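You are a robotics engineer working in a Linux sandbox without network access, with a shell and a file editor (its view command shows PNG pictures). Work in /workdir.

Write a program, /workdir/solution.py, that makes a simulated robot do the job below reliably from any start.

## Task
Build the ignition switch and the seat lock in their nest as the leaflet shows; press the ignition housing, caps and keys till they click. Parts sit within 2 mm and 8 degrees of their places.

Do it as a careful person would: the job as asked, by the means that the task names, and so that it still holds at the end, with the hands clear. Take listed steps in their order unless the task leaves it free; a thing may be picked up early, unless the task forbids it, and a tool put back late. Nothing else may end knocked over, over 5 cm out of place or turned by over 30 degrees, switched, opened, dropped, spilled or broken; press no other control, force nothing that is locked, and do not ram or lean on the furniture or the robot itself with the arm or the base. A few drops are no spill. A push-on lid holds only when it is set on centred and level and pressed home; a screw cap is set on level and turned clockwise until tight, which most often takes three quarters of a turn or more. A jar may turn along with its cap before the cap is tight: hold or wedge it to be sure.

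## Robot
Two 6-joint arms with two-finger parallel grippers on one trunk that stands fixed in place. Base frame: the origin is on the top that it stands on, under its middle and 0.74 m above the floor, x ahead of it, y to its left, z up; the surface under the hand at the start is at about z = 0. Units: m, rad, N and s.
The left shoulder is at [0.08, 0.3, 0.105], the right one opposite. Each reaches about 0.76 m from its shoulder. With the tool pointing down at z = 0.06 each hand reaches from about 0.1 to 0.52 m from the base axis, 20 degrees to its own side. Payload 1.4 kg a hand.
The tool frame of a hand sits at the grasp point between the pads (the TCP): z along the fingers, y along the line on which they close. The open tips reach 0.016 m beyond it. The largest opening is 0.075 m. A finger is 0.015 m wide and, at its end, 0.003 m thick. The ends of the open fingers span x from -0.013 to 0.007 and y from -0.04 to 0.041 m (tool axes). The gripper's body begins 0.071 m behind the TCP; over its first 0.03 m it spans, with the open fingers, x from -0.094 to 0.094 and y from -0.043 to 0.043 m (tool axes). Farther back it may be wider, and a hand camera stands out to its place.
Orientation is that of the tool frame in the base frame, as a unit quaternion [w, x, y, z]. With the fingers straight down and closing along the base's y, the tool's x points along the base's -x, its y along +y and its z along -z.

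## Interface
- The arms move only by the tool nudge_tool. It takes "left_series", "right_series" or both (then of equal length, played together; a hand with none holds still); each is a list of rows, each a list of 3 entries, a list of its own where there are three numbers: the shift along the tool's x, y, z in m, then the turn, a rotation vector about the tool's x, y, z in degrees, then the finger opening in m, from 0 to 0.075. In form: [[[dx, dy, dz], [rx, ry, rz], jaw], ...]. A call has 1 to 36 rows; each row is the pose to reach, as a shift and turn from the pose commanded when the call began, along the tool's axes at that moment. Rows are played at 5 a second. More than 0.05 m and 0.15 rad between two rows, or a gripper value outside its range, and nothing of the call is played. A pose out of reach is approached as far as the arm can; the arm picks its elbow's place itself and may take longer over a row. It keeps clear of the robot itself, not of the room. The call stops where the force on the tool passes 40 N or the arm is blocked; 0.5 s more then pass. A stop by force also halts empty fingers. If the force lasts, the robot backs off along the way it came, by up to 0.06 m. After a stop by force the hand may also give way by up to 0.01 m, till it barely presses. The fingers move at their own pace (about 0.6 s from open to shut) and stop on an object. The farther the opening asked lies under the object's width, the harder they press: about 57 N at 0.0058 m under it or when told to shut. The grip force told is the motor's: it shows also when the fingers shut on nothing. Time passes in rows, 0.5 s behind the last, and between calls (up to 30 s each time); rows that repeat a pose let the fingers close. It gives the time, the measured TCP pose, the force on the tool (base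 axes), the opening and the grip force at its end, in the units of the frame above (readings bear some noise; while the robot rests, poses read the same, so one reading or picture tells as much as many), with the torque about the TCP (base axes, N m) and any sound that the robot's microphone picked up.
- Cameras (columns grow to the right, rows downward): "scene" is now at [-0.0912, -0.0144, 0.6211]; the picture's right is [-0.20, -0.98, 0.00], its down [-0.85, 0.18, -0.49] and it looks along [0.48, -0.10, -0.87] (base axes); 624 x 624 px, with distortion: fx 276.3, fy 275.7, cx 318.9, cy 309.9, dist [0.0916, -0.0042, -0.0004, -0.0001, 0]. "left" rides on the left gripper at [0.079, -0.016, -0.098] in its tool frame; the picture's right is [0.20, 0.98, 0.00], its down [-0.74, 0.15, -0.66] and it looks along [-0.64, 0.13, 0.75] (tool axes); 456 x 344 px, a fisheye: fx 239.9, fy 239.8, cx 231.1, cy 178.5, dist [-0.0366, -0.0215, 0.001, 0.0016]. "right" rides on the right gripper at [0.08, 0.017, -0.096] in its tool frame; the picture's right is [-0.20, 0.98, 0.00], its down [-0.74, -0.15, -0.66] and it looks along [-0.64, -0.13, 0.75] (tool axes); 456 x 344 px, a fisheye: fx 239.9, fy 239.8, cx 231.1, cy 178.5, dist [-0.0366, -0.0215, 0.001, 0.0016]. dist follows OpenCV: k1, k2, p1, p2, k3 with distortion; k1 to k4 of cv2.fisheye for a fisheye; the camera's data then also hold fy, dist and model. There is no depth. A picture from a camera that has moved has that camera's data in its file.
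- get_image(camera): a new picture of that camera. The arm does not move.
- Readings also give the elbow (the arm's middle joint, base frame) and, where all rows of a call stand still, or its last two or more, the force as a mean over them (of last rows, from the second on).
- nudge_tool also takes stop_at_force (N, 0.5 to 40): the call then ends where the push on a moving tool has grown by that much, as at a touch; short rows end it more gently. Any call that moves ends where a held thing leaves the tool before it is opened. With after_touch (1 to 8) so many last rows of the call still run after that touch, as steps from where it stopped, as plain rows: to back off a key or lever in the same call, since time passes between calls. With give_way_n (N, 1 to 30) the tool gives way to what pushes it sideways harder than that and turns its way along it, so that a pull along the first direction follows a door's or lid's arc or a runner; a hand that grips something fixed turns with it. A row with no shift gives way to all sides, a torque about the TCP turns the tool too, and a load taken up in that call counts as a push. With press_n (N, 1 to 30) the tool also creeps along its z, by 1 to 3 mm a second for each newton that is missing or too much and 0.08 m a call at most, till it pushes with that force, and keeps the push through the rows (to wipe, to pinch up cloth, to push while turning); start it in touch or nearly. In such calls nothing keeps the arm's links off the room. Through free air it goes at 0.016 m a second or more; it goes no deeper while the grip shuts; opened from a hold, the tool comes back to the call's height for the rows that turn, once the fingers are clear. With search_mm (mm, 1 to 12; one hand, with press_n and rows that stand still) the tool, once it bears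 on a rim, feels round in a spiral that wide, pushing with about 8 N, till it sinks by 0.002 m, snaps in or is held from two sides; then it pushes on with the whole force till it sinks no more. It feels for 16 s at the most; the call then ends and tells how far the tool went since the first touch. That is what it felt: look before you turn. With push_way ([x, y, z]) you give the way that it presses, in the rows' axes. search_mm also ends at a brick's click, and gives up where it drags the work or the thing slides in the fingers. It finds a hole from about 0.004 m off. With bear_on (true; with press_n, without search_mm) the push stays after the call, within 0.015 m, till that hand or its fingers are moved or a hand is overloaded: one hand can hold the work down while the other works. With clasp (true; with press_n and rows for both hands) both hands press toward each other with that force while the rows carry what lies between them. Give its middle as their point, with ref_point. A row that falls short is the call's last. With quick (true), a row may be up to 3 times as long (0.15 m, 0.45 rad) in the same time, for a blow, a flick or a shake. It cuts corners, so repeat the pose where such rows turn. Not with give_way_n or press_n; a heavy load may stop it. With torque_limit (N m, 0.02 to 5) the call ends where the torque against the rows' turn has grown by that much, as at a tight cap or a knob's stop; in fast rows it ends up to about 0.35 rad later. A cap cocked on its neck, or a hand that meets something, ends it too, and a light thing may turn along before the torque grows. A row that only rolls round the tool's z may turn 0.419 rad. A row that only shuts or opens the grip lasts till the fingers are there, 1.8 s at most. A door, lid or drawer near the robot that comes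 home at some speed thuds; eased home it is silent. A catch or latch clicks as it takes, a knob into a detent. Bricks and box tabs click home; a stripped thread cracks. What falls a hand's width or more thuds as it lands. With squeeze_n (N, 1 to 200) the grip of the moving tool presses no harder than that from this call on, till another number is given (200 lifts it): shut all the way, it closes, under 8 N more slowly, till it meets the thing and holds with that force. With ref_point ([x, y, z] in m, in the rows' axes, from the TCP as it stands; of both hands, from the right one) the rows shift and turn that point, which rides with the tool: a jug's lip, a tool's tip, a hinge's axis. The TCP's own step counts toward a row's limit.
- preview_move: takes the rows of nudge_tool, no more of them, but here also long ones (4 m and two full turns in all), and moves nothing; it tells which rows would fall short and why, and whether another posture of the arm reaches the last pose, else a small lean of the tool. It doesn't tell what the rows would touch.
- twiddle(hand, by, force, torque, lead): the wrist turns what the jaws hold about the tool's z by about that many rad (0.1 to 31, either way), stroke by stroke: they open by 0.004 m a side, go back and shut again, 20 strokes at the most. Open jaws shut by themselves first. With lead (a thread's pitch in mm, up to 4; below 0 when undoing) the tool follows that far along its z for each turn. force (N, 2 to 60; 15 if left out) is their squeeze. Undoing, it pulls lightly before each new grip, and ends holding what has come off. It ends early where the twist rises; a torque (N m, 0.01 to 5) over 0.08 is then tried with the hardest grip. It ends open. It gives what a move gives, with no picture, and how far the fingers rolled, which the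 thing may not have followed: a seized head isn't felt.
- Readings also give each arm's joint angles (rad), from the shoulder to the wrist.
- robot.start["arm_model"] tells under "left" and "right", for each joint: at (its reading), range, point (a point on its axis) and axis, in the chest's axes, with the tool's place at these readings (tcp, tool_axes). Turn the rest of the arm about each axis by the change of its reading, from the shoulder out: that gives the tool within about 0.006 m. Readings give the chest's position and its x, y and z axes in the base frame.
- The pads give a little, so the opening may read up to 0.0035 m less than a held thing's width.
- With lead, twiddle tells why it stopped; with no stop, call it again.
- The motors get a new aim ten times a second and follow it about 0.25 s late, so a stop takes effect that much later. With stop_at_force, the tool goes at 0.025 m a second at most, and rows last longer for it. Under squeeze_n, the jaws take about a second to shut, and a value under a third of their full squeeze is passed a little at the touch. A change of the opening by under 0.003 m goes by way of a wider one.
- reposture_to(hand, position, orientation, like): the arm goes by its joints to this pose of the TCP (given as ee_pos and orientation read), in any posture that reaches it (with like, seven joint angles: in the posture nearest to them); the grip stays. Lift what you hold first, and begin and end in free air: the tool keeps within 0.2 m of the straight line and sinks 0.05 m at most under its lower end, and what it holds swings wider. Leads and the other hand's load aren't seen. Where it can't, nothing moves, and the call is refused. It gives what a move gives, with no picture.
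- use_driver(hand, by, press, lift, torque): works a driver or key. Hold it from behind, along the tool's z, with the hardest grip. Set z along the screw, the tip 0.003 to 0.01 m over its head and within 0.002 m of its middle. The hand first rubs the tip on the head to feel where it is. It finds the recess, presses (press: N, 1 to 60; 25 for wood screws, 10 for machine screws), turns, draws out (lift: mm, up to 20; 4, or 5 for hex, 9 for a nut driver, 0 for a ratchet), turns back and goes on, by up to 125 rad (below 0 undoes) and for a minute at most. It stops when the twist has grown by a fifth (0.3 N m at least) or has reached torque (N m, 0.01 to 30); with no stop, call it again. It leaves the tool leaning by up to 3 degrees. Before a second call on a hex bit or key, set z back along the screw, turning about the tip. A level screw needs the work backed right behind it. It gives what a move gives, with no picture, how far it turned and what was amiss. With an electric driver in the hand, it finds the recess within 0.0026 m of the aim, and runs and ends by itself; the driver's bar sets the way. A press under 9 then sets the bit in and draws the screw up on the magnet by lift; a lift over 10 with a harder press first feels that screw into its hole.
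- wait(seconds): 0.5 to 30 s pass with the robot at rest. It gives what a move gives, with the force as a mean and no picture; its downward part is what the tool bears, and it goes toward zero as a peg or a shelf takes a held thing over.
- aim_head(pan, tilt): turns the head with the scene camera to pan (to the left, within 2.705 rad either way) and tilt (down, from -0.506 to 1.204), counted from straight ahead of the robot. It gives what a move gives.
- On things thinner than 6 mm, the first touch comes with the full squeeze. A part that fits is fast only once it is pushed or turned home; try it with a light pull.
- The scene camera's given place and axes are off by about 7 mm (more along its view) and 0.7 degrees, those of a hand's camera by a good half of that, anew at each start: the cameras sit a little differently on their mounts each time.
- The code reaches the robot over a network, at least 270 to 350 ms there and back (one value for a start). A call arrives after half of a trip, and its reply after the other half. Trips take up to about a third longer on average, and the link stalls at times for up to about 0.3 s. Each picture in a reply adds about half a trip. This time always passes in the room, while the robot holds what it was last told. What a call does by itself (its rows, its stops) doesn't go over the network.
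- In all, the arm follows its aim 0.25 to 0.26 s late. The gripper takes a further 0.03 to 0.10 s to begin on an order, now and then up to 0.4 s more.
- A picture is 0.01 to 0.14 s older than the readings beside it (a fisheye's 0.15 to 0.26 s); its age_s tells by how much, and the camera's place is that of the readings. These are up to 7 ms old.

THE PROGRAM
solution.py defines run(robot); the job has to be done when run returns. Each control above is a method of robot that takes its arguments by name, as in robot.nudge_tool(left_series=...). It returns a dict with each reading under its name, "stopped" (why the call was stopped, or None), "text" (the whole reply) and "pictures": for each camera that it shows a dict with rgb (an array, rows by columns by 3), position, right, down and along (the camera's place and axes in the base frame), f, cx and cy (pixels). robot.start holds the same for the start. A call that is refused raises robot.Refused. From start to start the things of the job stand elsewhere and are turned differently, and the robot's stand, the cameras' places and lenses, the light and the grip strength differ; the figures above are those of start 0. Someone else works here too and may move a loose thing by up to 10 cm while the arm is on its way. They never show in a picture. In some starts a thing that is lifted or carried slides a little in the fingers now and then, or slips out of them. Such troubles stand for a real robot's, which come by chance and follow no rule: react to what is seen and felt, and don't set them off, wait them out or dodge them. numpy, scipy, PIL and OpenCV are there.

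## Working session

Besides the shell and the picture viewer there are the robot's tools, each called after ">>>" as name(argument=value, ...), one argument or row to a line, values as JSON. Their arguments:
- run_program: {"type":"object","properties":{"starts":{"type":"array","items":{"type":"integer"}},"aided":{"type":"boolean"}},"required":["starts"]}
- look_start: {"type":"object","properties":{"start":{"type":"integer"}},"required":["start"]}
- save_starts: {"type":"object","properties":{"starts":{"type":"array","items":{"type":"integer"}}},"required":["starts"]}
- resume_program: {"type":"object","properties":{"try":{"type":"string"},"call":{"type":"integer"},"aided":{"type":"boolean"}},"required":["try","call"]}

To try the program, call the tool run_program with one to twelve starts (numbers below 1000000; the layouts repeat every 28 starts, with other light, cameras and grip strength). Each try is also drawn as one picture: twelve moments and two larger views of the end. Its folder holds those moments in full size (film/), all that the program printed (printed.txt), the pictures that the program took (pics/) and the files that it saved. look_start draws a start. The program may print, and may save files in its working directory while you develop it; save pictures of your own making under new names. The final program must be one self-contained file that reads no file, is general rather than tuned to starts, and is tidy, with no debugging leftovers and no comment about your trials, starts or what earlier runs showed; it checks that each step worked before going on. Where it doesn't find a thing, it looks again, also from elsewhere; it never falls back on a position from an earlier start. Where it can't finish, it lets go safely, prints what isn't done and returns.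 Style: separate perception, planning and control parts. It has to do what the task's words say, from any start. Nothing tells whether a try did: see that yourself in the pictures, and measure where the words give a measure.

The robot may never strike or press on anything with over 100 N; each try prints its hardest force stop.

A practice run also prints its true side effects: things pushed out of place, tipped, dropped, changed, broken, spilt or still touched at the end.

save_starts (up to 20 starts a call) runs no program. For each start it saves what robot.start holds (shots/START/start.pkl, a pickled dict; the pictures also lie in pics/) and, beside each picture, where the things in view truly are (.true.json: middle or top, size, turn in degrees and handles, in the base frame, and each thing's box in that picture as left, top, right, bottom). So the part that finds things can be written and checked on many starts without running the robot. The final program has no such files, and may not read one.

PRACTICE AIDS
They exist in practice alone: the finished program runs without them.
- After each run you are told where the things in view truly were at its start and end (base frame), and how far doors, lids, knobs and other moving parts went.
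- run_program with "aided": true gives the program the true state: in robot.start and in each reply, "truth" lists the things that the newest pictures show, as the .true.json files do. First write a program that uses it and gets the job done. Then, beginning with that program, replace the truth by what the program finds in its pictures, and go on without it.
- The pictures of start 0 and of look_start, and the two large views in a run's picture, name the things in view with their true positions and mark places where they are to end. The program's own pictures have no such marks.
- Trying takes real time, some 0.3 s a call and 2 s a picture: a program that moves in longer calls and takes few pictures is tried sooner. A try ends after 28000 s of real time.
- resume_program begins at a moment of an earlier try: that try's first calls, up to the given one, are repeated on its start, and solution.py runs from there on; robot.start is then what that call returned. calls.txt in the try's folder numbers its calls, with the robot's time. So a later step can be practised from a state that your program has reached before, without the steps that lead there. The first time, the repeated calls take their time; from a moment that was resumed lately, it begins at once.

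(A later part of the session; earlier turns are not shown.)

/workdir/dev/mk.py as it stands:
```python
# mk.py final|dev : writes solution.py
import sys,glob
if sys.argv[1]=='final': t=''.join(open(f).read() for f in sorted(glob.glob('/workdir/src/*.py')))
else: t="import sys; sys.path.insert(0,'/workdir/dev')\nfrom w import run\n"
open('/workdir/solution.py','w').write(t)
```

```bash
cd /workdir && python dev/mk.py final && wc solution.py && cat src/j_job.py
```

```text
  2837  17236 144100 solution.py


# ======================================================================== control: the job

class Lost(Trouble):
    """A part is nowhere to be seen."""


class Builder:
    """Finds the parts and builds them in, one step after the other."""

    ATTEMPTS = 16
    HEAD_AIMS = [(0, 1.05), (0.4, 1.0), (-0.4, 1.0), (0, 0.8)]

    def __init__(self, robot):
        self.rig = Rig(robot)
        self.bench = None
        self.load = None
        self.tries_left = 0     # how often the load may still be offered to the nest before it is taken anew
        self.misgrips = 0       # how often in a row the fingers have failed to get the part
        self.clicks = 0         # the clicks heard before this step
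        self.shunned = []       # tool poses that have been of no use in this step
        self.last_place = np.zeros(2)

    def planner(self, but=None, bold=False):
        return Planner(self.bench, self.rig.arms, self.shunned, but, caution=0.3 if self.load or bold else 1.0)

    # ---- moving about

    def travel(self, arm, pose, opening=None):
        path = self.planner().path(arm, pose, arm.opening if opening is None else opening, self.load)
        self.shunned.append(pose)
        if path is None:
            raise Trouble(f"the {arm.hand} arm has no clear way")
        arm.follow(path, opening)
        self.shunned.pop()

    def move(self, arm, pose, opening=None):
        """Only one arm is out at a time."""
        for other in self.rig.arms:
            if other is not arm and not other.resting:
                self.park(other)
        self.travel(arm, pose, opening)
        self.last_place = pose[:2, 3]

    def park(self, arm):
        pose = self.planner().rest_pose(arm)
        if pose is None:
            raise Trouble(f"the {arm.hand} arm has no place to rest")
        self.travel(arm, pose)
        arm.rest = arm.stance.joints

    def park_both(self):
        for arm in self.rig.arms:
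            if not arm.resting:
                self.park(arm)

    # ---- finding things

    def scene_pictures(self):
        yield self.rig.robot.start["pictures"]["scene"]
        for pan, tilt in self.HEAD_AIMS:
            self.rig.call("aim_head", pan=pan, tilt=tilt)
            yield self.rig.picture("scene")

    def prepare(self):
        """Finds the nest, surveys the bench, and calibrates both arms on the nest."""
        for picture in self.scene_pictures():
            nest = Bench.find_nest(self.rig.scene_view(picture))
            if nest is not None:
                break
        else:
            raise Trouble("the nest is not to be seen")
        self.rig.calibration.stand = inverse(nest)
        self.bench = Bench(self.rig.calibration)
        self.bench.survey(self.rig.scene_view(picture))
        for arm in self.rig.arms:
            insist(partial(self.park, arm))
        self.bench.survey(self.rig.scene_view(self.rig.picture("scene")))
        for arm in self.rig.arms:
            if not insist(partial(self.calibrate, arm)):
                raise Trouble(f"the {arm.hand} arm could not be calibrated")

    def calibrate(self, arm):
        sightings = 0
        for _ in range(2):
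            for pose in self.planner().calibration_poses(arm):
                self.move(arm, pose, WIDE_OPEN)
                view = self.rig.hand_view(arm)
                self.bench.sight_fingers(view)
                sightings += self.bench.sight_fixture(view, "nest")
            if sightings >= 4:
                return
        raise Trouble(f"the {arm.hand} camera does not make out the nest")

    def show(self, spot):
        """Shows a spot to a hand camera, each time from elsewhere."""
        arm, pose = self.planner().viewpoint(spot)
        if arm is None:
            self.bench.dismiss(spot)
            return
        self.move(arm, pose, WIDE_OPEN)
        self.shunned.append(pose)
        view = self.rig.hand_view(arm)
        if any(spot is other for other in self.bench.spots):
            self.bench.examine(view, spot)
        self.bench.look_round(view, spot)

    def look_at(self, spot):
        if not insist(partial(self.show, spot)):
            self.bench.dismiss(spot)

    def look_from_all_sides(self, step, spot):
        """Looks for a part that may lie among other things round a spot."""
        arm, poses = self.planner().poses_round(spot)
        landmark, views = self.bench.landmark_near(spot, 0.1), []
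        for pose in poses:
            if insist(partial(self.move, arm, pose, WIDE_OPEN), tries=1):
                views.append(self.rig.hand_view(arm))
                if landmark:
                    self.bench.sight_fixture(views[-1], landmark)
        if len(views) > 1:
            self.bench.locate(views, step.kind, spot, ways_in(step))

    def look_at_suspects(self, step):
        while (spot := self.bench.next_suspect()) is not None:
            self.look_from_all_sides(step, spot)
            yield

    def search(self, step):
        """Looks ever more widely, pausing after each look."""
        yield
        yield from self.look_at_suspects(step)
        hint = self.bench.last_seen
        self.look_at(hint)
        yield
        for level in (1, 2, 2):
            insist(self.park_both)
            self.bench.start_afresh()
            if level > 1:
                self.bench.dropped.add(step.kind)
            self.bench.survey(self.rig.scene_view(self.rig.picture("scene")))
            yield
            if level > 1:
                self.bench.suspect_everything(hint)
            yield from self.look_at_suspects(step)
            while (spot := self.bench.unswept_spot(hint, level)) is not None:
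                self.look_at(spot)
                yield

    def find(self, step):
        """The parts for a step, once all of its kind are known and all odd spots are examined."""
        for _ in self.search(step):
            while (spot := self.bench.next_spot(self.last_place)) is not None:
                self.look_at(spot)
            parts = self.bench.parts_of(step.kind)
            if len(parts) == self.bench.stock[step.kind]:
                return [part for part in parts if part.fixture == "nest"] or parts
        raise Lost(f"a {step.kind} is nowhere to be seen")

    # ---- handling a part

    def move_for(self, step, part):
        """The best move for a part; with less room to spare if it is hard to get at."""
        move = Route(self.planner(but=part), step).pick(part)
        if move.cost > 4 * Route.REGRIP:
            tight = Route(self.planner(but=part, bold=True), step).pick(part)
            return tight if tight.cost < move.cost - Route.REGRIP else move
        return move

    def shove(self, part):
        """Pushes a part toward the open mat, if there is a way to."""
        arm, start, end = self.planner(but=part, bold=True).shove(part)
        if arm is None:
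            self.bench.forget(part)
            return
        self.move(arm, shift(z=HOVER) @ start, 0)
        self.shunned.append(start)
        self.bench.parts.remove(part)
        self.bench.expect(part.kind, part.spot + (end - start)[:2, 3])
        arm.line(start, 8 * MM)
        arm.line(end, 5 * MM)
        arm.rise(HOVER)

    def approach(self, step):
        """Brings a hand over a part that it has just seen there; the part and the move."""
        seen = None
        for _ in range(6):
            move, part = min(((self.move_for(step, part), part) for part in self.find(step)), key=lambda pair: pair[0].cost)
            if move.arm is None or self.misgrips > 2 and part.hemmed:
                self.misgrips = 0
                self.shove(part)
                raise Trouble(f"the {step.kind} could not be gripped where it lay")
            hover = shift(z=HOVER) @ part.pose @ move.grips.reaches[move.index]
            if part is seen and move.arm.miss(hover, np.zeros(3)) < 12 * MM:
                return part, move
            self.move(move.arm, hover, move.grips.width + SLACK + 6 * MM)
            seen = self.bench.review(self.rig.hand_view(move.arm), part)
        raise Trouble(f"the {step.kind} keeps changing its place")

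    def pick(self, step):
        part, (_, arm, grips, index, _) = self.approach(step)
        grip, tips = grips.reaches[index], np.array([0, 0, 16 * MM])
        self.shunned.append(part.pose @ grip)
        arm.set_jaw(grips.width + SLACK)
        top = apply(part.pose, part.body.shape.corners)[:, 2].max()
        above = shift(z=max(top - apply(part.pose @ grip, tips)[2], 0) + 7 * MM)
        for _ in range(3):
            arm.settle(above @ part.pose @ grip, tips, 1.2 * MM, 2)
            if not self.bench.pinpoint(self.rig.hand_view(arm), part):
                raise Trouble(f"the {step.kind} is no longer there")
            if arm.miss(above @ part.pose @ grip, tips) < 2.5 * MM:
                break
        aim = part.pose @ grip
        self.misgrips += 1
        arm.line(aim, 8 * MM)
        if arm.pose[2, 3] < aim[2, 3] - 2 * MM:
            arm.settle(aim, tips, 1.2 * MM, 2)
        if arm.pose[2, 3] > aim[2, 3] + 4 * MM:
            raise Trouble(f"the fingers met something on their way to the {step.kind}")
        astray = apply(inverse(arm.pose) @ aim, tips) - tips
        held = shift(*astray * (1, 0, 1)) @ inverse(grips.poses[index])
        arm.set_jaw(0)
        if abs(arm.opening + MM - grips.width) > 3.2 * MM:
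            self.bench.forget(part)
            arm.set_jaw(max(arm.opening, grips.width) + SLACK)
            raise Trouble(f"the grip on the {step.kind} has the wrong width")
        self.shunned.pop()
        self.bench.parts.remove(part)
        self.load = self.bench.as_taken(self.rig.hand_view(arm), Load(arm, step.kind, grips.width, arm.opening, held, held))
        self.tries_left, self.misgrips = 2, 0
        arm.rise(HOVER - 5 * MM)
        if arm.opening < self.load.opening - MM:
            self.watch_load()

    def has_load(self):
        """Whether the part is still in the hand; if it has fallen, that is noted."""
        if self.load and self.load.arm.opening < 2.5 * MM:
            self.bench.expect(self.load.kind, self.load.arm.pose[:2, 3])
            self.load = None
        return self.load is not None

    def watch_load(self, over_nest=False):
        """Sees how the part sits in the hand."""
        if not self.has_load():
            raise Trouble("the part has slipped out")
        view = self.rig.hand_view(self.load.arm)
        if over_nest:
            self.bench.sight_fixture(view, "nest", [Body(SHAPES[self.load.kind], view.tool @ self.load.held)])
        self.load = self.bench.in_hand(view, self.load)

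    def tool_at(self, place, height):
        """The tool's pose that has the part at this height over a place."""
        return shift(z=height) @ place.pose @ inverse(self.load.held)

    def gap(self, place):
        return (self.load.arm.pose @ self.load.held)[2, 3] - place.pose[2, 3]

    def align(self, step):
        """Brings the part to just above a place, until a look shows that it is there."""
        arm, place = self.load.arm, None
        for looks in range(6):
            if place is None or arm.miss(self.tool_at(place, place.depth + 8 * MM), self.load.held[:3, 3]) > 6 * MM:
                place = Route(self.planner(), step).put(self.load, self.tries_left > 0)
                if place is None:
                    raise Trouble(f"the {step.kind} cannot be put down as it is held")
                self.move(arm, self.tool_at(place, place.depth + 14 * MM))
            else:
                arm.settle(self.tool_at(place, place.depth + 2.5 * MM), self.load.held[:3, 3], 0.6 * MM, 3)
            self.watch_load(place.in_nest)
            if arm.miss(self.tool_at(place, place.depth + 2.5 * MM), self.load.held[:3, 3]) < (1 + 0.25 * looks) * MM:
                break
        return place

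    def lower(self, place):
        """Lowers the part as far as it goes freely; whether it got there."""
        for height in sorted({max(place.depth - 7.5 * MM, -MM), -MM}, reverse=True):
            self.load.arm.line(self.tool_at(place, height), 5 * MM)
            if self.gap(place) > height + 3.5 * MM:
                return False
        return True

    def has_clicked(self, step):
        return step.clicks and self.rig.clicks > self.clicks

    def insert(self, step, place):
        """Puts the part in, feeling for the way where it has to; whether it went home."""
        arm = self.load.arm
        if self.has_clicked(step) or not step.clicks and self.lower(place):
            return True
        arm.press(12, 2, search_mm=4)
        if step.clicks and not self.has_clicked(step) and self.has_load() and self.gap(place) < place.depth - 2.5 * MM:
            arm.press(18, 8)
        arm.relax()
        if step.clicks:
            return self.has_clicked(step)
        return self.has_load() and self.gap(place) < 3 * MM

    def release(self):
        """Lets the part go and leaves it; where it was let go."""
        load, arm, self.load = self.load, self.load.arm, None
        pose = arm.pose @ load.held
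        arm.set_jaw(load.width + SLACK)
        arm.rise(HOVER)
        return pose

    def put(self, step):
        """Takes the part home, or to a stopover; whether it is home."""
        arm, place = self.load.arm, self.align(step)
        if not place.in_nest:
            self.lower(place)
            self.bench.expect(step.kind, apply(self.release(), SHAPES[step.kind].middle)[:2])
            return False
        if not self.insert(step, place):
            self.tries_left -= 1
            raise Trouble(f"the {step.name} does not go home")
        self.release()
        if step.clicks:
            return True
        fit = self.bench.in_nest(self.rig.hand_view(arm), step.kind, frame(place.pose[:3, :3], step.home[:3, 3]))
        if fit.likeness < 0.35:
            self.bench.expect(step.kind, step.home[:2, 3])
            return False
        self.bench.add_part(step.kind, fit.pose, "nest")
        return self.take_stock(step)

    def take_stock(self, step):
        """Whether a part is seen to sit in its home; it is then no longer loose."""
        for part in self.bench.parts:
            if part.fixture == "nest" and is_home(step, part.pose):
                self.bench.parts.remove(part)
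                return True
        return False

    # ---- the steps

    def attempt(self, step):
        """Takes the part one stage further; whether it is home."""
        if self.has_clicked(step):      # it may click in by its own fall
            if self.has_load():
                self.release()
            return True
        if not self.has_load():
            self.find(step)
            if self.take_stock(step):
                return True
            self.pick(step)
        return self.put(step)

    def back_off(self):
        self.has_load()
        for arm in self.rig.arms:
            if arm.pose[2, 3] < 0.1:
                insist(partial(arm.rise, HOVER))

    def build(self, step):
        self.shunned.clear()
        self.clicks = self.rig.clicks
        for _ in range(self.ATTEMPTS):
            try:
                if self.attempt(step):
                    self.bench.add_built(step.kind, step.home)
                    return
            except Lost:
                raise
            except Trouble as trouble:
                print(f"{step.name}: {trouble}; trying again")
                self.back_off()
        raise Trouble(f"the {step.name} could not be built in")

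    def withdraw(self, step):
        """Sets down what is still held, and takes the hands clear."""
        self.tries_left = 0
        insist(lambda: self.has_load() and self.put(step))
        if self.bench:
            insist(self.park_both)


def insist(action, tries=3):
    """Tries an action a few times; whether it went through."""
    for _ in range(tries):
        try:
            action()
            return True
        except Trouble as trouble:
            print(f"{trouble}; trying again")
    return False


def run(robot):
    builder, done = Builder(robot), 0
    try:
        builder.prepare()
        for done, step in enumerate(STEPS):
            builder.build(step)
    except Trouble as trouble:
        print(f"Stopped: {trouble}.  Not done: {', '.join(step.name for step in STEPS[done:])}.")
    builder.withdraw(STEPS[done])
```

```bash
cd /workdir && cat src/i_control.py && cat dev/w.py && cat dev/lg.sh
```

```text
# ======================================================================== control: the robot

class Trouble(Exception):
    """A step did not go as it should."""


class Arm:
    """Moves one tool to poses in the world, making up for the friction in its joints."""

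    BAND = np.array([4.5, 11, 11, 8, 7, 7.5]) * 1e-3    # how far a joint trails its aim
    PLAY = 0.003                                        # the turn that takes up a joint's play
    ROW = np.array([35 * MM, 0.12])                     # the longest step between two rows

    def __init__(self, rig, chain):
        self.rig, self.calibration, self.chain, self.hand = rig, rig.calibration, chain, chain.hand
        self.stance = Stance(self.hand, chain.read(rig.reply), np.zeros(6))
        self.rest = self.stance.joints
        self.commanded = read_pose(rig.reply, self.hand)
        self.trim = np.zeros(6)
        self.jaw = min(self.opening, WIDE_OPEN)
        self.trail, self.stops = [], []     # joint angles that it has gone through, and at which it was stopped

    @property
    def pose(self):
        return self.calibration.tool(self.stance)

    @property
    def foot(self):
        return apply(self.calibration.footing(self.hand), self.chain.points[0]) * (1, 1, 0)

    @property
    def opening(self):
        return max(0.0, self.rig.reply[f"{self.hand}_opening"])

    @property
    def resting(self):
        return np.abs(self.stance.joints - self.rest).max() < 0.05

    def poses_at(self, rows):
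        return self.calibration.footing(self.hand) @ self.chain.pose(rows + self.calibration.joint_errors(self.stance))

    def hulls(self, joints, margin=0):
        return [apply(self.calibration.stand, hull) for hull in self.chain.hulls(joints, margin)]

    def joints_for(self, pose):
        joints = self.calibration.joints_for(pose, self.stance)
        if not np.isfinite(joints).all():
            raise Trouble(f"the {self.hand} arm cannot reach its aim")
        return joints

    def rows(self, waypoints, pace=1.0):
        """Joint angles that lead straight from each waypoint to the next, and linger there."""
        rows = []
        for start, goal in zip(waypoints, waypoints[1:]):
            poses = self.chain.pose(np.linspace(start, goal, 7))
            steps = np.array([untwist(inverse(a) @ b) for a, b in zip(poses, poses[1:])])
            length = (6 * np.linalg.norm(steps.reshape(-1, 2, 3), axis=2) / self.ROW).max() / pace
            if length > 0.01:
                rows += list(np.linspace(start, goal, int(length) + 2)[1:]) + [goal]
        return rows or waypoints[-1:]

    def note(self, reply):
        joints = self.chain.read(reply)
        sides = np.clip(self.stance.sides + (joints - self.stance.joints) / self.PLAY, -1, 1)
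        self.stance = Stance(self.hand, joints, sides)

    def play(self, aims, jaw=None, **options):
        """Sends the tool through poses of the base frame.  Only a call that presses may be stopped."""
        self.jaw = self.jaw if jaw is None else min(jaw, WIDE_OPEN)
        aims = [pose for a, b in zip([self.commanded] + aims, aims) for pose in between(a, b, 45 * MM, 0.14)]
        for first in range(0, len(aims), 36):
            batch = aims[first:first + 36]
            steps = [untwist(inverse(self.commanded) @ aim) for aim in batch]
            rows = [[list(step[:3]), list(step[3:] / DEG), self.jaw] for step in steps]
            reply = self.rig.call("nudge_tool", **{f"{self.hand}_series": rows}, **options)
            self.commanded = batch[-1]
            short = any("out of reach" in name for name in reply)
            if reply["stopped"] or short:
                self.commanded, self.trim = read_pose(reply, self.hand), np.zeros(6)
                if "press_n" not in options:
                    raise Trouble(reply["stopped"] or f"the {self.hand} arm fell short")
        return reply

    def drive(self, path, jaw=None):
        """Goes through rows of joint angles, each joint's aim running ahead by its friction."""
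        aim = self.chain.solve(self.commanded)
        aim = np.where(np.isfinite(aim), aim, self.stance.joints) - self.trim
        last, sides, aims = self.stance.joints.copy(), self.stance.sides.copy(), []
        for joints in path:
            moving = np.abs(joints - last) > 0.0015
            aim = np.where(moving, joints + np.sign(joints - last) * self.BAND, aim)
            sides = np.where(moving, np.clip(sides + (joints - last) / self.PLAY, -1, 1), sides)
            last = np.where(moving, joints, last)
            aims.append(self.chain.pose(np.clip(aim + self.trim, self.chain.low, self.chain.high)))
        self.play(aims, jaw)
        self.stance = self.stance._replace(sides=sides)

    def follow(self, path, jaw=None):
        """Goes through rows of joint angles; where it is stopped, it goes a little way back as it came."""
        self.trail.append(self.stance.joints)
        try:
            self.drive(path, jaw)
            self.trail += path
        except Trouble:
            self.stops.append(self.stance.joints)
            self.trail += path[:np.linalg.norm(np.array(path) - self.stance.joints, axis=1).argmin()]
            self.retrace()
            raise

    def retrace(self):
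        back, here = [], self.stance.joints
        while self.trail and all(np.abs(joints - here).max() < 0.15 for joints in back):
            joints = self.trail.pop()
            if self.chain.pose(joints)[2, 3] > min(self.chain.pose(here)[2, 3], 0.08) - 3 * MM:
                back.append(joints)
        if back and np.abs(back[-1] - here).max() < 0.6:
            self.drive(back)

    def line(self, pose, step):
        """Goes straight to a pose, by this much a row."""
        path = [self.joints_for(stop) for stop in between(self.pose, pose, step, self.ROW[1])]
        self.follow(path + path[-1:])

    def rise(self, height):
        """Goes straight up by the height, or as far as the arm reaches."""
        for share in (1, 0.8, 0.6, 0.4, 0.2):
            goal = shift(z=height * share) @ self.pose
            joints = self.calibration.joints_for(goal, self.stance)
            if ((joints > self.chain.low) & (joints < self.chain.high)).all() and joints[2] > 0.3:
                return self.line(goal, 12 * MM)

    def miss(self, pose, point):
        """How far the tool is from a pose, judged at one of its points; height and turn count less."""
        offset = apply(self.pose, point) - apply(pose, point)
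        askew = np.linalg.norm(rotvec(self.pose[:3, :3].T @ pose[:3, :3]))
        return max(np.linalg.norm(offset * (1, 1, 0.5)), askew / 25)

    def settle(self, pose, point, tolerance, tries):
        """Comes down to a pose from just above it, until it misses by less than the tolerance."""
        for _ in range(tries):
            goal = self.joints_for(pose)
            back = self.joints_for(shift(z=8 * MM) @ pose) - goal
            back[[0, 4, 5]] = 0
            back = np.where(back < 0, -1, 1) * np.maximum(np.abs(back), 0.008)
            self.follow(self.rows([self.stance.joints, goal + back]) + [goal + back / 2, goal, goal])
            self.trim += 0.5 * np.clip(goal - self.stance.joints, -0.02, 0.02)
            if self.miss(pose, point) < tolerance:
                break

    def press(self, force, rows, **options):
        """Presses straight down."""
        down = self.commanded[:3, :3].T @ self.calibration.footing(self.hand)[:3, :3].T @ -Z
        self.play([self.commanded] * rows, press_n=force, push_way=list(down), **options)

    def relax(self):
        """Takes the aim back to where the tool is, so that it no longer presses."""
        reply = self.rig.reply
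        self.rig.call("reposture_to", hand=self.hand, position=list(reply[f"{self.hand}_ee_pos"]),
                      orientation=list(reply[f"{self.hand}_orientation"]), like=list(reply[f"{self.hand}_joint angles"]))
        self.commanded, self.trim = read_pose(reply, self.hand), np.zeros(6)

    def set_jaw(self, opening):
        self.play([self.commanded] * 2, opening)


class Rig:
    """The robot: its latest readings, its arms and its cameras."""

    def __init__(self, robot):
        self.robot, self.reply = robot, robot.start
        chains = {hand: Chain(robot.start, hand) for hand in HANDS}
        mounts = {hand: inverse(read_pose(robot.start, hand)) @ View(robot.start["pictures"][hand]).pose for hand in HANDS}
        self.calibration = Calibration(chains, mounts, np.eye(4))
        self.arms = [Arm(self, chains[hand]) for hand in HANDS]
        self.clicks = 0     # how many parts were heard to click in, less those that came out again

    def call(self, name, **arguments):
        try:
            self.reply = getattr(self.robot, name)(**arguments)
        except self.robot.Refused as refusal:
            raise Trouble(f"{name} was refused: {refusal}") from refusal
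        heard = self.reply.get("heard") or ""
        self.clicks += ("snap" in heard) - ("pop" in heard)
        for arm in self.arms:
            arm.note(self.reply)
        return self.reply

    def picture(self, camera):
        return self.robot.get_image(camera=camera)["pictures"][camera]

    def hulls(self, but=None):
        """What of the robot may show in a picture."""
        arms = [hull for arm in self.arms if arm is not but for hull in arm.hulls(arm.stance.joints, 15)]
        return mounting(self.calibration, 12) + arms

    def scene_view(self, picture):
        view = View(picture)
        view.pose, view.robot = self.calibration.stand @ view.pose, self.hulls()
        return view

    def hand_view(self, arm):
        view = View(self.picture(arm.hand))
        view.stance, view.opening = arm.stance, arm.opening
        self.calibration.place(view)
        view.robot = self.hulls(but=arm) + hulls_of(view.fingers)
        return view
# dev wrapper: logs, perception snapshots and checkpoints round the real program
from y import *
import mods,rec,traceback,os,copy as _copy
from rec import Rec
_dbg=None
def log(*a):
    global _dbg
    if _dbg is None: _dbg=open('dbg.txt','w') if '/runs/' in os.getcwd() else sys.stdout
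    builtins.print(*a,file=_dbg,flush=True)
rec.print=log
class Abort(BaseException): pass
def both(*a):
    log('!!',*a,'[%d %.0fs]'%(G.robot.n,clock())); G.troubles+=1
    if G.troubles>=G.most or clock()>G.limit: check(G.B,'abort'); raise Abort()
mods.print=both
G=type('G',(),dict(robot=None,nest=None,B=None,snap=None,troubles=0,most=9,limit=500,allow=520))
def clock(): return G.B.rig.reply.get('clock',0)
def vs(kind,pose,anykind=False):
    "estimate against the truth: middle xyz mm, yaw, true tilt"
    T=[t for t in (G.robot.truth or []) if t['name'] in KIND and (anykind or KIND[t['name']]==kind)]
    if not T or G.nest is None: return ''
    c=apply(pose,SHAPES[kind].middle); t=min(T,key=lambda t:np.linalg.norm(apply(G.nest,np.array(t['centre']))-c)); e=(c-apply(G.nest,np.array(t['centre'])))/MM
    y=wrap(heading(pose[:,0])/DEG-t['yaw']-90,360/SYMMETRY[kind])
    return '{%serr %s yaw %.0f tilt %.0f/%s}'%('' if KIND[t['name']]==kind else 'IS '+KIND[t['name']]+' ',e.round(1),y,tilt_of(pose)/DEG,t['tilt'])
def meta(v): return dict(n=v.n,off=getattr(G,'off',0),stance=v.stance,opening=v.opening,robot=v.robot)
def slim(b): b=_copy.copy(b); b.before=None; return b
def snap(name,bench,view,args):
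    args=[a._replace(arm=None,view=None) if isinstance(a,Load) else a for a in args]
    if G.snap: G.snap.write(pickle.dumps((name,slim(bench),meta(view),args,G.robot.truth,G.nest))); G.snap.flush()
def wrapm(cls,name,after=None,before=None):
    f=getattr(cls,name)
    def g(s,*a,**k):
        try: before and before(s,*a,**k)
        except Exception as e: log('HOOK',name,repr(e))
        r=f(s,*a,**k)
        try: after and after(r,s,*a,**k)
        except Exception as e: log('HOOK',name,repr(e))
        return r
    setattr(cls,name,g)
def _n(r,s,*a): r.n=G.robot.n
wrapm(Rig,'hand_view',_n)
for nm in ('examine','pinpoint','in_hand','in_nest','look_round','as_taken'): wrapm(Bench,nm,before=lambda s,v,*a,nm=nm:snap(nm,s,v,a))
_fp=mods.fit_pose
def fp(*a,**k): G.fit=_fp(*a,**k); G.likes=(getattr(G,'likes',[])+[round(float(G.fit.likeness),2)])[-6:]; return G.fit
mods.fit_pose=fp
_cl=mods.classify
def cl(*a): G.m=_cl(*a); return G.m
mods.classify=cl
top=lambda m:' '.join('%s %.2f'%(k[:6],v.score) for k,v in sorted(m.items(),key=lambda kv:-kv[1].score)[:3])
wrapm(Bench,'examine',lambda r,s,v,sp:log('  examine #%d'%v.n,(sp/MM).round(),'d %.0f'%(np.linalg.norm(v.eye[:2]-sp)/MM),top(G.m),vs(r.kind,r.pose,True) if r else 'BLANK'))
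wrapm(Bench,'pinpoint',lambda r,s,v,p:log('  pinpoint #%d'%v.n,r,G.likes[-1],vs(p.kind,p.pose)))
def true_held(k,v,pose):
    T=[t for t in (G.robot.truth or []) if t['name'] in KIND and KIND[t['name']]==k]
    if not T or G.nest is None: return ''
    c=min((apply(G.nest,np.array(t['centre'])) for t in T),key=lambda c:np.linalg.norm(c-pose[:3,3])); return (apply(inverse(v.tool),c)/MM).round(1)
def _ih(r,s,v,l):
    h,k=l.held,l.kind; z=shift(z=HOLDS[k][0].zs[0]*MM)
    log('  in hand #%d'%v.n,G.likes[-1],'SLID open %.1f'%(r.opening/MM) if r.taken is not l.taken else '',(adjoint(frame(h[:3,:3]))@untwist(inverse(h@z)@r.held@z)/U).round(1),vs(k,v.tool@r.held),'T',true_held(k,v,v.tool@r.held))
wrapm(Bench,'in_hand',_ih)
wrapm(Bench,'in_nest',lambda r,s,v,k,p:log('  in nest #%d'%v.n,'%.2f vis %.2f'%(r.likeness,r.visible),(untwist(inverse(G.step.home)@r.pose)/U).round(1),vs(k,r.pose)))
wrapm(Bench,'sight_fixture',lambda r,s,v,n,*a:log('  sight',n,r,G.likes[-1],(untwist(inverse(s.fixtures[n].pose)@G.fit.pose)/U).round(1)))
wrapm(Bench,'survey',lambda r,s,v:log('survey',list(s.fixtures),len(s.cartons),(np.array(s.spots)/MM).round().astype(int).tolist()))
def _la(s,sp):
    log(' look at',(sp/MM).round(),'%.0fs'%clock())
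    if clock()>G.limit: check(s,'abort'); raise Abort()
wrapm(Builder,'look_at',before=_la)
wrapm(Builder,'approach',lambda r,s,st:log(' grip',r[1].arm.hand,'cost %.1f lean %.0f'%(r[1].cost,lean_of(r[0].pose@r[1].grips.poses[r[1].index])/DEG),'> %.0f'%(lean_of(r[1].place.pose@r[1].grips.poses[r[1].index])/DEG),'' if r[1].place.in_nest else 'STOPOVER','%.0fs'%clock()))
def where(s,p): return (untwist(inverse(p.pose)@s.load.arm.pose@s.load.held)/U).round(1) if s.load else None
wrapm(Builder,'align',lambda r,s,st:log(' aligned',where(s,r),'%.0fs'%clock()))
_rs=mods.refine_starts
def rs(views,kind,starts,bodies):
    t0=time.process_time(); r=_rs(views,kind,starts,bodies); log('   candidate %.1f like %.2f room %.1f'%(r[0].score,r[1],room_for(SHAPES[kind],r[0].pose,bodies)),(apply(r[0].pose,SHAPES[kind].middle)/MM).round(),vs(kind,r[0].pose),'%.0fs'%(time.process_time()-t0)); return r
mods.refine_starts=rs
def _loc(s,views,*a):
    log('  locate',(a[1]/MM).round(),[v.n for v in views])
    if G.snap: G.snap.write(pickle.dumps(('locate',slim(s),meta(views[0]),[[meta(v) for v in views],*a],G.robot.truth,G.nest))); G.snap.flush()
wrapm(Bench,'locate',before=_loc)
wrapm(Bench,'as_taken',lambda r,s,v,l:log('  taken #%d open %.1f'%(v.n,l.opening/MM),G.likes[-1],(untwist(inverse(l.held)@r.held)/U).round(1),vs(l.kind,v.tool@r.held)))
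wrapm(Builder,'lower',lambda r,s,p:log('  lowered',r,where(s,p)))
wrapm(Builder,'insert',lambda r,s,st,p:log(' inserted',r,where(s,p),'%.0fs'%clock()))
def check(s,tag):
    r=s.rig.robot; s.rig.robot=None; reply=s.rig.reply; s.rig.reply={k:v for k,v in reply.items() if k!='pictures'}
    pickle.dump((s,G.nest,r.n),open('c%d.pkl'%r.n,'wb')); s.rig.robot=r; s.rig.reply=reply; log('==',tag,'call',r.n,'%.0fs'%clock())
def _b(s,st): G.step=st; check(s,st.name); G.troubles=0; G.limit=clock()+G.allow
wrapm(Builder,'build',before=_b)
def _init(r,s,robot): G.B=s
wrapm(Builder,'__init__',_init)
def begin(robot):
    G.robot=Rec(robot); G.snap=rec.Chunks('snap'); return G.robot
def run(robot):
    robot=begin(robot); T=robot.truth
    if T:
        key=max([t['centre'] for t in T if t['name']=='scooter key'],key=lambda c:c[1]); G.nest=inverse(shift(key[0]-.035,key[1]+.229,0))
    try: mods.run(robot)
    except Abort: builtins.print('ABORTED')
    except Exception as e: log(traceback.format_exc()); builtins.print('CRASH',repr(e)[:100])
    log('END %.0fs'%clock())
def restore(robot,f):
    B,G.nest,n=pickle.load(open(f,'rb')); robot=begin(robot); B.rig.robot=robot; robot.n=G.off=n; G.B=B; return B

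# ---- drop experiments: the jaws are opened by the test rig at some moment of a carry, to try the recovery
G.chance=0; G.fuse=None; G.rng=np.random.default_rng(0); G.drops={}; G.only=None; G.span=(2,50)
def _fuse(r,s,v,l):
    G.fuse=None
    if G.rng.uniform()<G.chance*.3**G.drops.get(G.step.name,0) and (not G.only or G.step.kind in G.only): G.fuse=int(G.rng.integers(*G.span))
wrapm(Bench,'as_taken',_fuse)
_call=Rig.call
def call(s,name,**k):
    L=G.B.load if G.B else None
    if name!='nudge_tool' or not L or G.fuse is None or 'press_n' in k: return _call(s,name,**k)
    key=L.arm.hand+'_series'; rows=k[key]
    if G.fuse>=len(rows): G.fuse-=len(rows); return _call(s,name,**k)
    rows=[[a,b,j if i<G.fuse else L.width+.005] for i,(a,b,j) in enumerate((rows+rows[-1:]*3)[:min(G.fuse+3,36)])]; G.fuse=None
    _call(s,name,**{key:rows}); L.arm.relax(); L.arm.rise(.02); L.arm.set_jaw(0); G.drops[G.step.name]=G.drops.get(G.step.name,0)+1
    s.picture('scene') if G.nest is not None else 0
    log('DROP',L.kind,(L.arm.pose[:3,3]/MM).round(),'lies',[((apply(G.nest,np.array(t['centre']))/MM).round().tolist(),t['tilt']) for t in G.robot.truth or [] if KIND.get(t['name'])==L.kind])
    raise Trouble('dropped on purpose')
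Rig.call=call
#!/bin/bash
# lg.sh run [from-pattern] : short log
grep -v 'sight\|in hand.*[0-9] *\[\|pinpoint\|taken\|^survey' /workdir/runs/$1/dbg.txt | awk "/${2:-== contact}/,0" | sed 's/examine/ex/; s/; trying again//; s/  */ /g' | cut -c1-${3:-135}
```

>>> run_program(
  starts=[1011,1012],
)

```text
start 1011: the program ran to its end; ended at 458 s after 233 calls; force stops 0; side effects: none; picture: runs/029_start1011/film.png
truly, at the start (base frame, m): contact block middle [0.287, 0.284, 0.01], turned 173.0 degrees; seat lock housing middle [0.166, 0.048, 0.015], turned -179.0 degrees; greased barrel middle [0.336, 0.079, 0.017], turned 47.0 degrees; greased barrel middle [0.315, 0.192, 0.017], turned -34.0 degrees; ignition housing middle [0.198, 0.107, 0.015], turned -29.0 degrees; black face cap middle [0.399, -0.028, 0.008], turned 63.0 degrees; silver face cap middle [0.436, 0.115, 0.008], turned -92.0 degrees; scooter key middle [0.333, -0.281, 0.031], turned -90.0 degrees; scooter key middle [0.333, -0.323, 0.031], turned -90.0 degrees; stock carton middle [0.65, 0.43, 0.045], turned -84.0 degrees; leaflet middle [0.585, 0.004, 0.133], turned -88.0 degrees; stock carton middle [0.66, -0.52, 0.045], turned -94.0 degrees
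truly, at the end (base frame, m): contact block middle [0.293, -0.02, 0.016], turned -90.0 degrees; seat lock housing middle [0.301, -0.094, 0.021], turned -89.0 degrees; greased barrel middle [0.297, -0.02, 0.04], turned -92.0 degrees; ignition housing middle [0.298, -0.02, 0.035], turned -90.0 degrees; black face cap middle [0.298, -0.02, 0.051], turned 93.0 degrees; silver face cap middle [0.298, -0.094, 0.037], turned 13.0 degrees; scooter key middle [0.297, -0.02, 0.056], turned -90.0 degrees; scooter key middle [0.297, -0.094, 0.042], turned -90.0 degrees; stock carton middle [0.65, 0.43, 0.045], turned -84.0 degrees
black cap: the fingers met something on their way to the black cap; trying again

start 1012: the program ran to its end; ended at 489 s after 247 calls; force stops 0; side effects: none; picture: runs/029_start1012/film.png
truly, at the start (base frame, m): contact block middle [0.227, 0.129, 0.01], turned 43.0 degrees; seat lock housing middle [0.356, 0.103, 0.015], turned -157.0 degrees; greased barrel middle [0.134, -0.07, 0.017], turned 54.0 degrees; greased barrel middle [0.397, 0.216, 0.017], turned -166.0 degrees; ignition housing middle [0.285, 0.32, 0.015], turned -119.0 degrees; black face cap middle [0.343, -0.206, 0.008], turned 158.0 degrees; silver face cap middle [0.135, -0.009, 0.008], turned 30.0 degrees; scooter key middle [0.333, -0.281, 0.031], turned -90.0 degrees; scooter key middle [0.333, -0.323, 0.031], turned -90.0 degrees; stock carton middle [0.65, 0.43, 0.045], turned -84.0 degrees; leaflet middle [0.56, -0.016, 0.133], turned -96.0 degrees; stock carton middle [0.66, -0.52, 0.045], turned -94.0 degrees
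truly, at the end (base frame, m): contact block middle [0.293, -0.02, 0.016], turned -90.0 degrees; seat lock housing middle [0.301, -0.094, 0.021], turned -90.0 degrees; greased barrel middle [0.298, -0.02, 0.04], turned 83.0 degrees; greased barrel middle [0.297, -0.095, 0.026], turned 93.0 degrees; ignition housing middle [0.298, -0.02, 0.035], turned 90.0 degrees; black face cap middle [0.298, -0.02, 0.051], turned -172.0 degrees; silver face cap middle [0.298, -0.094, 0.037], turned 90.0 degrees; scooter key middle [0.298, -0.02, 0.056], turned -90.0 degrees; scooter key middle [0.298, -0.095, 0.042], turned -90.0 degrees; stock carton middle [0.65, 0.43, 0.045], turned -84.0 degrees
silver cap: the silver cap does not go home; trying again
```

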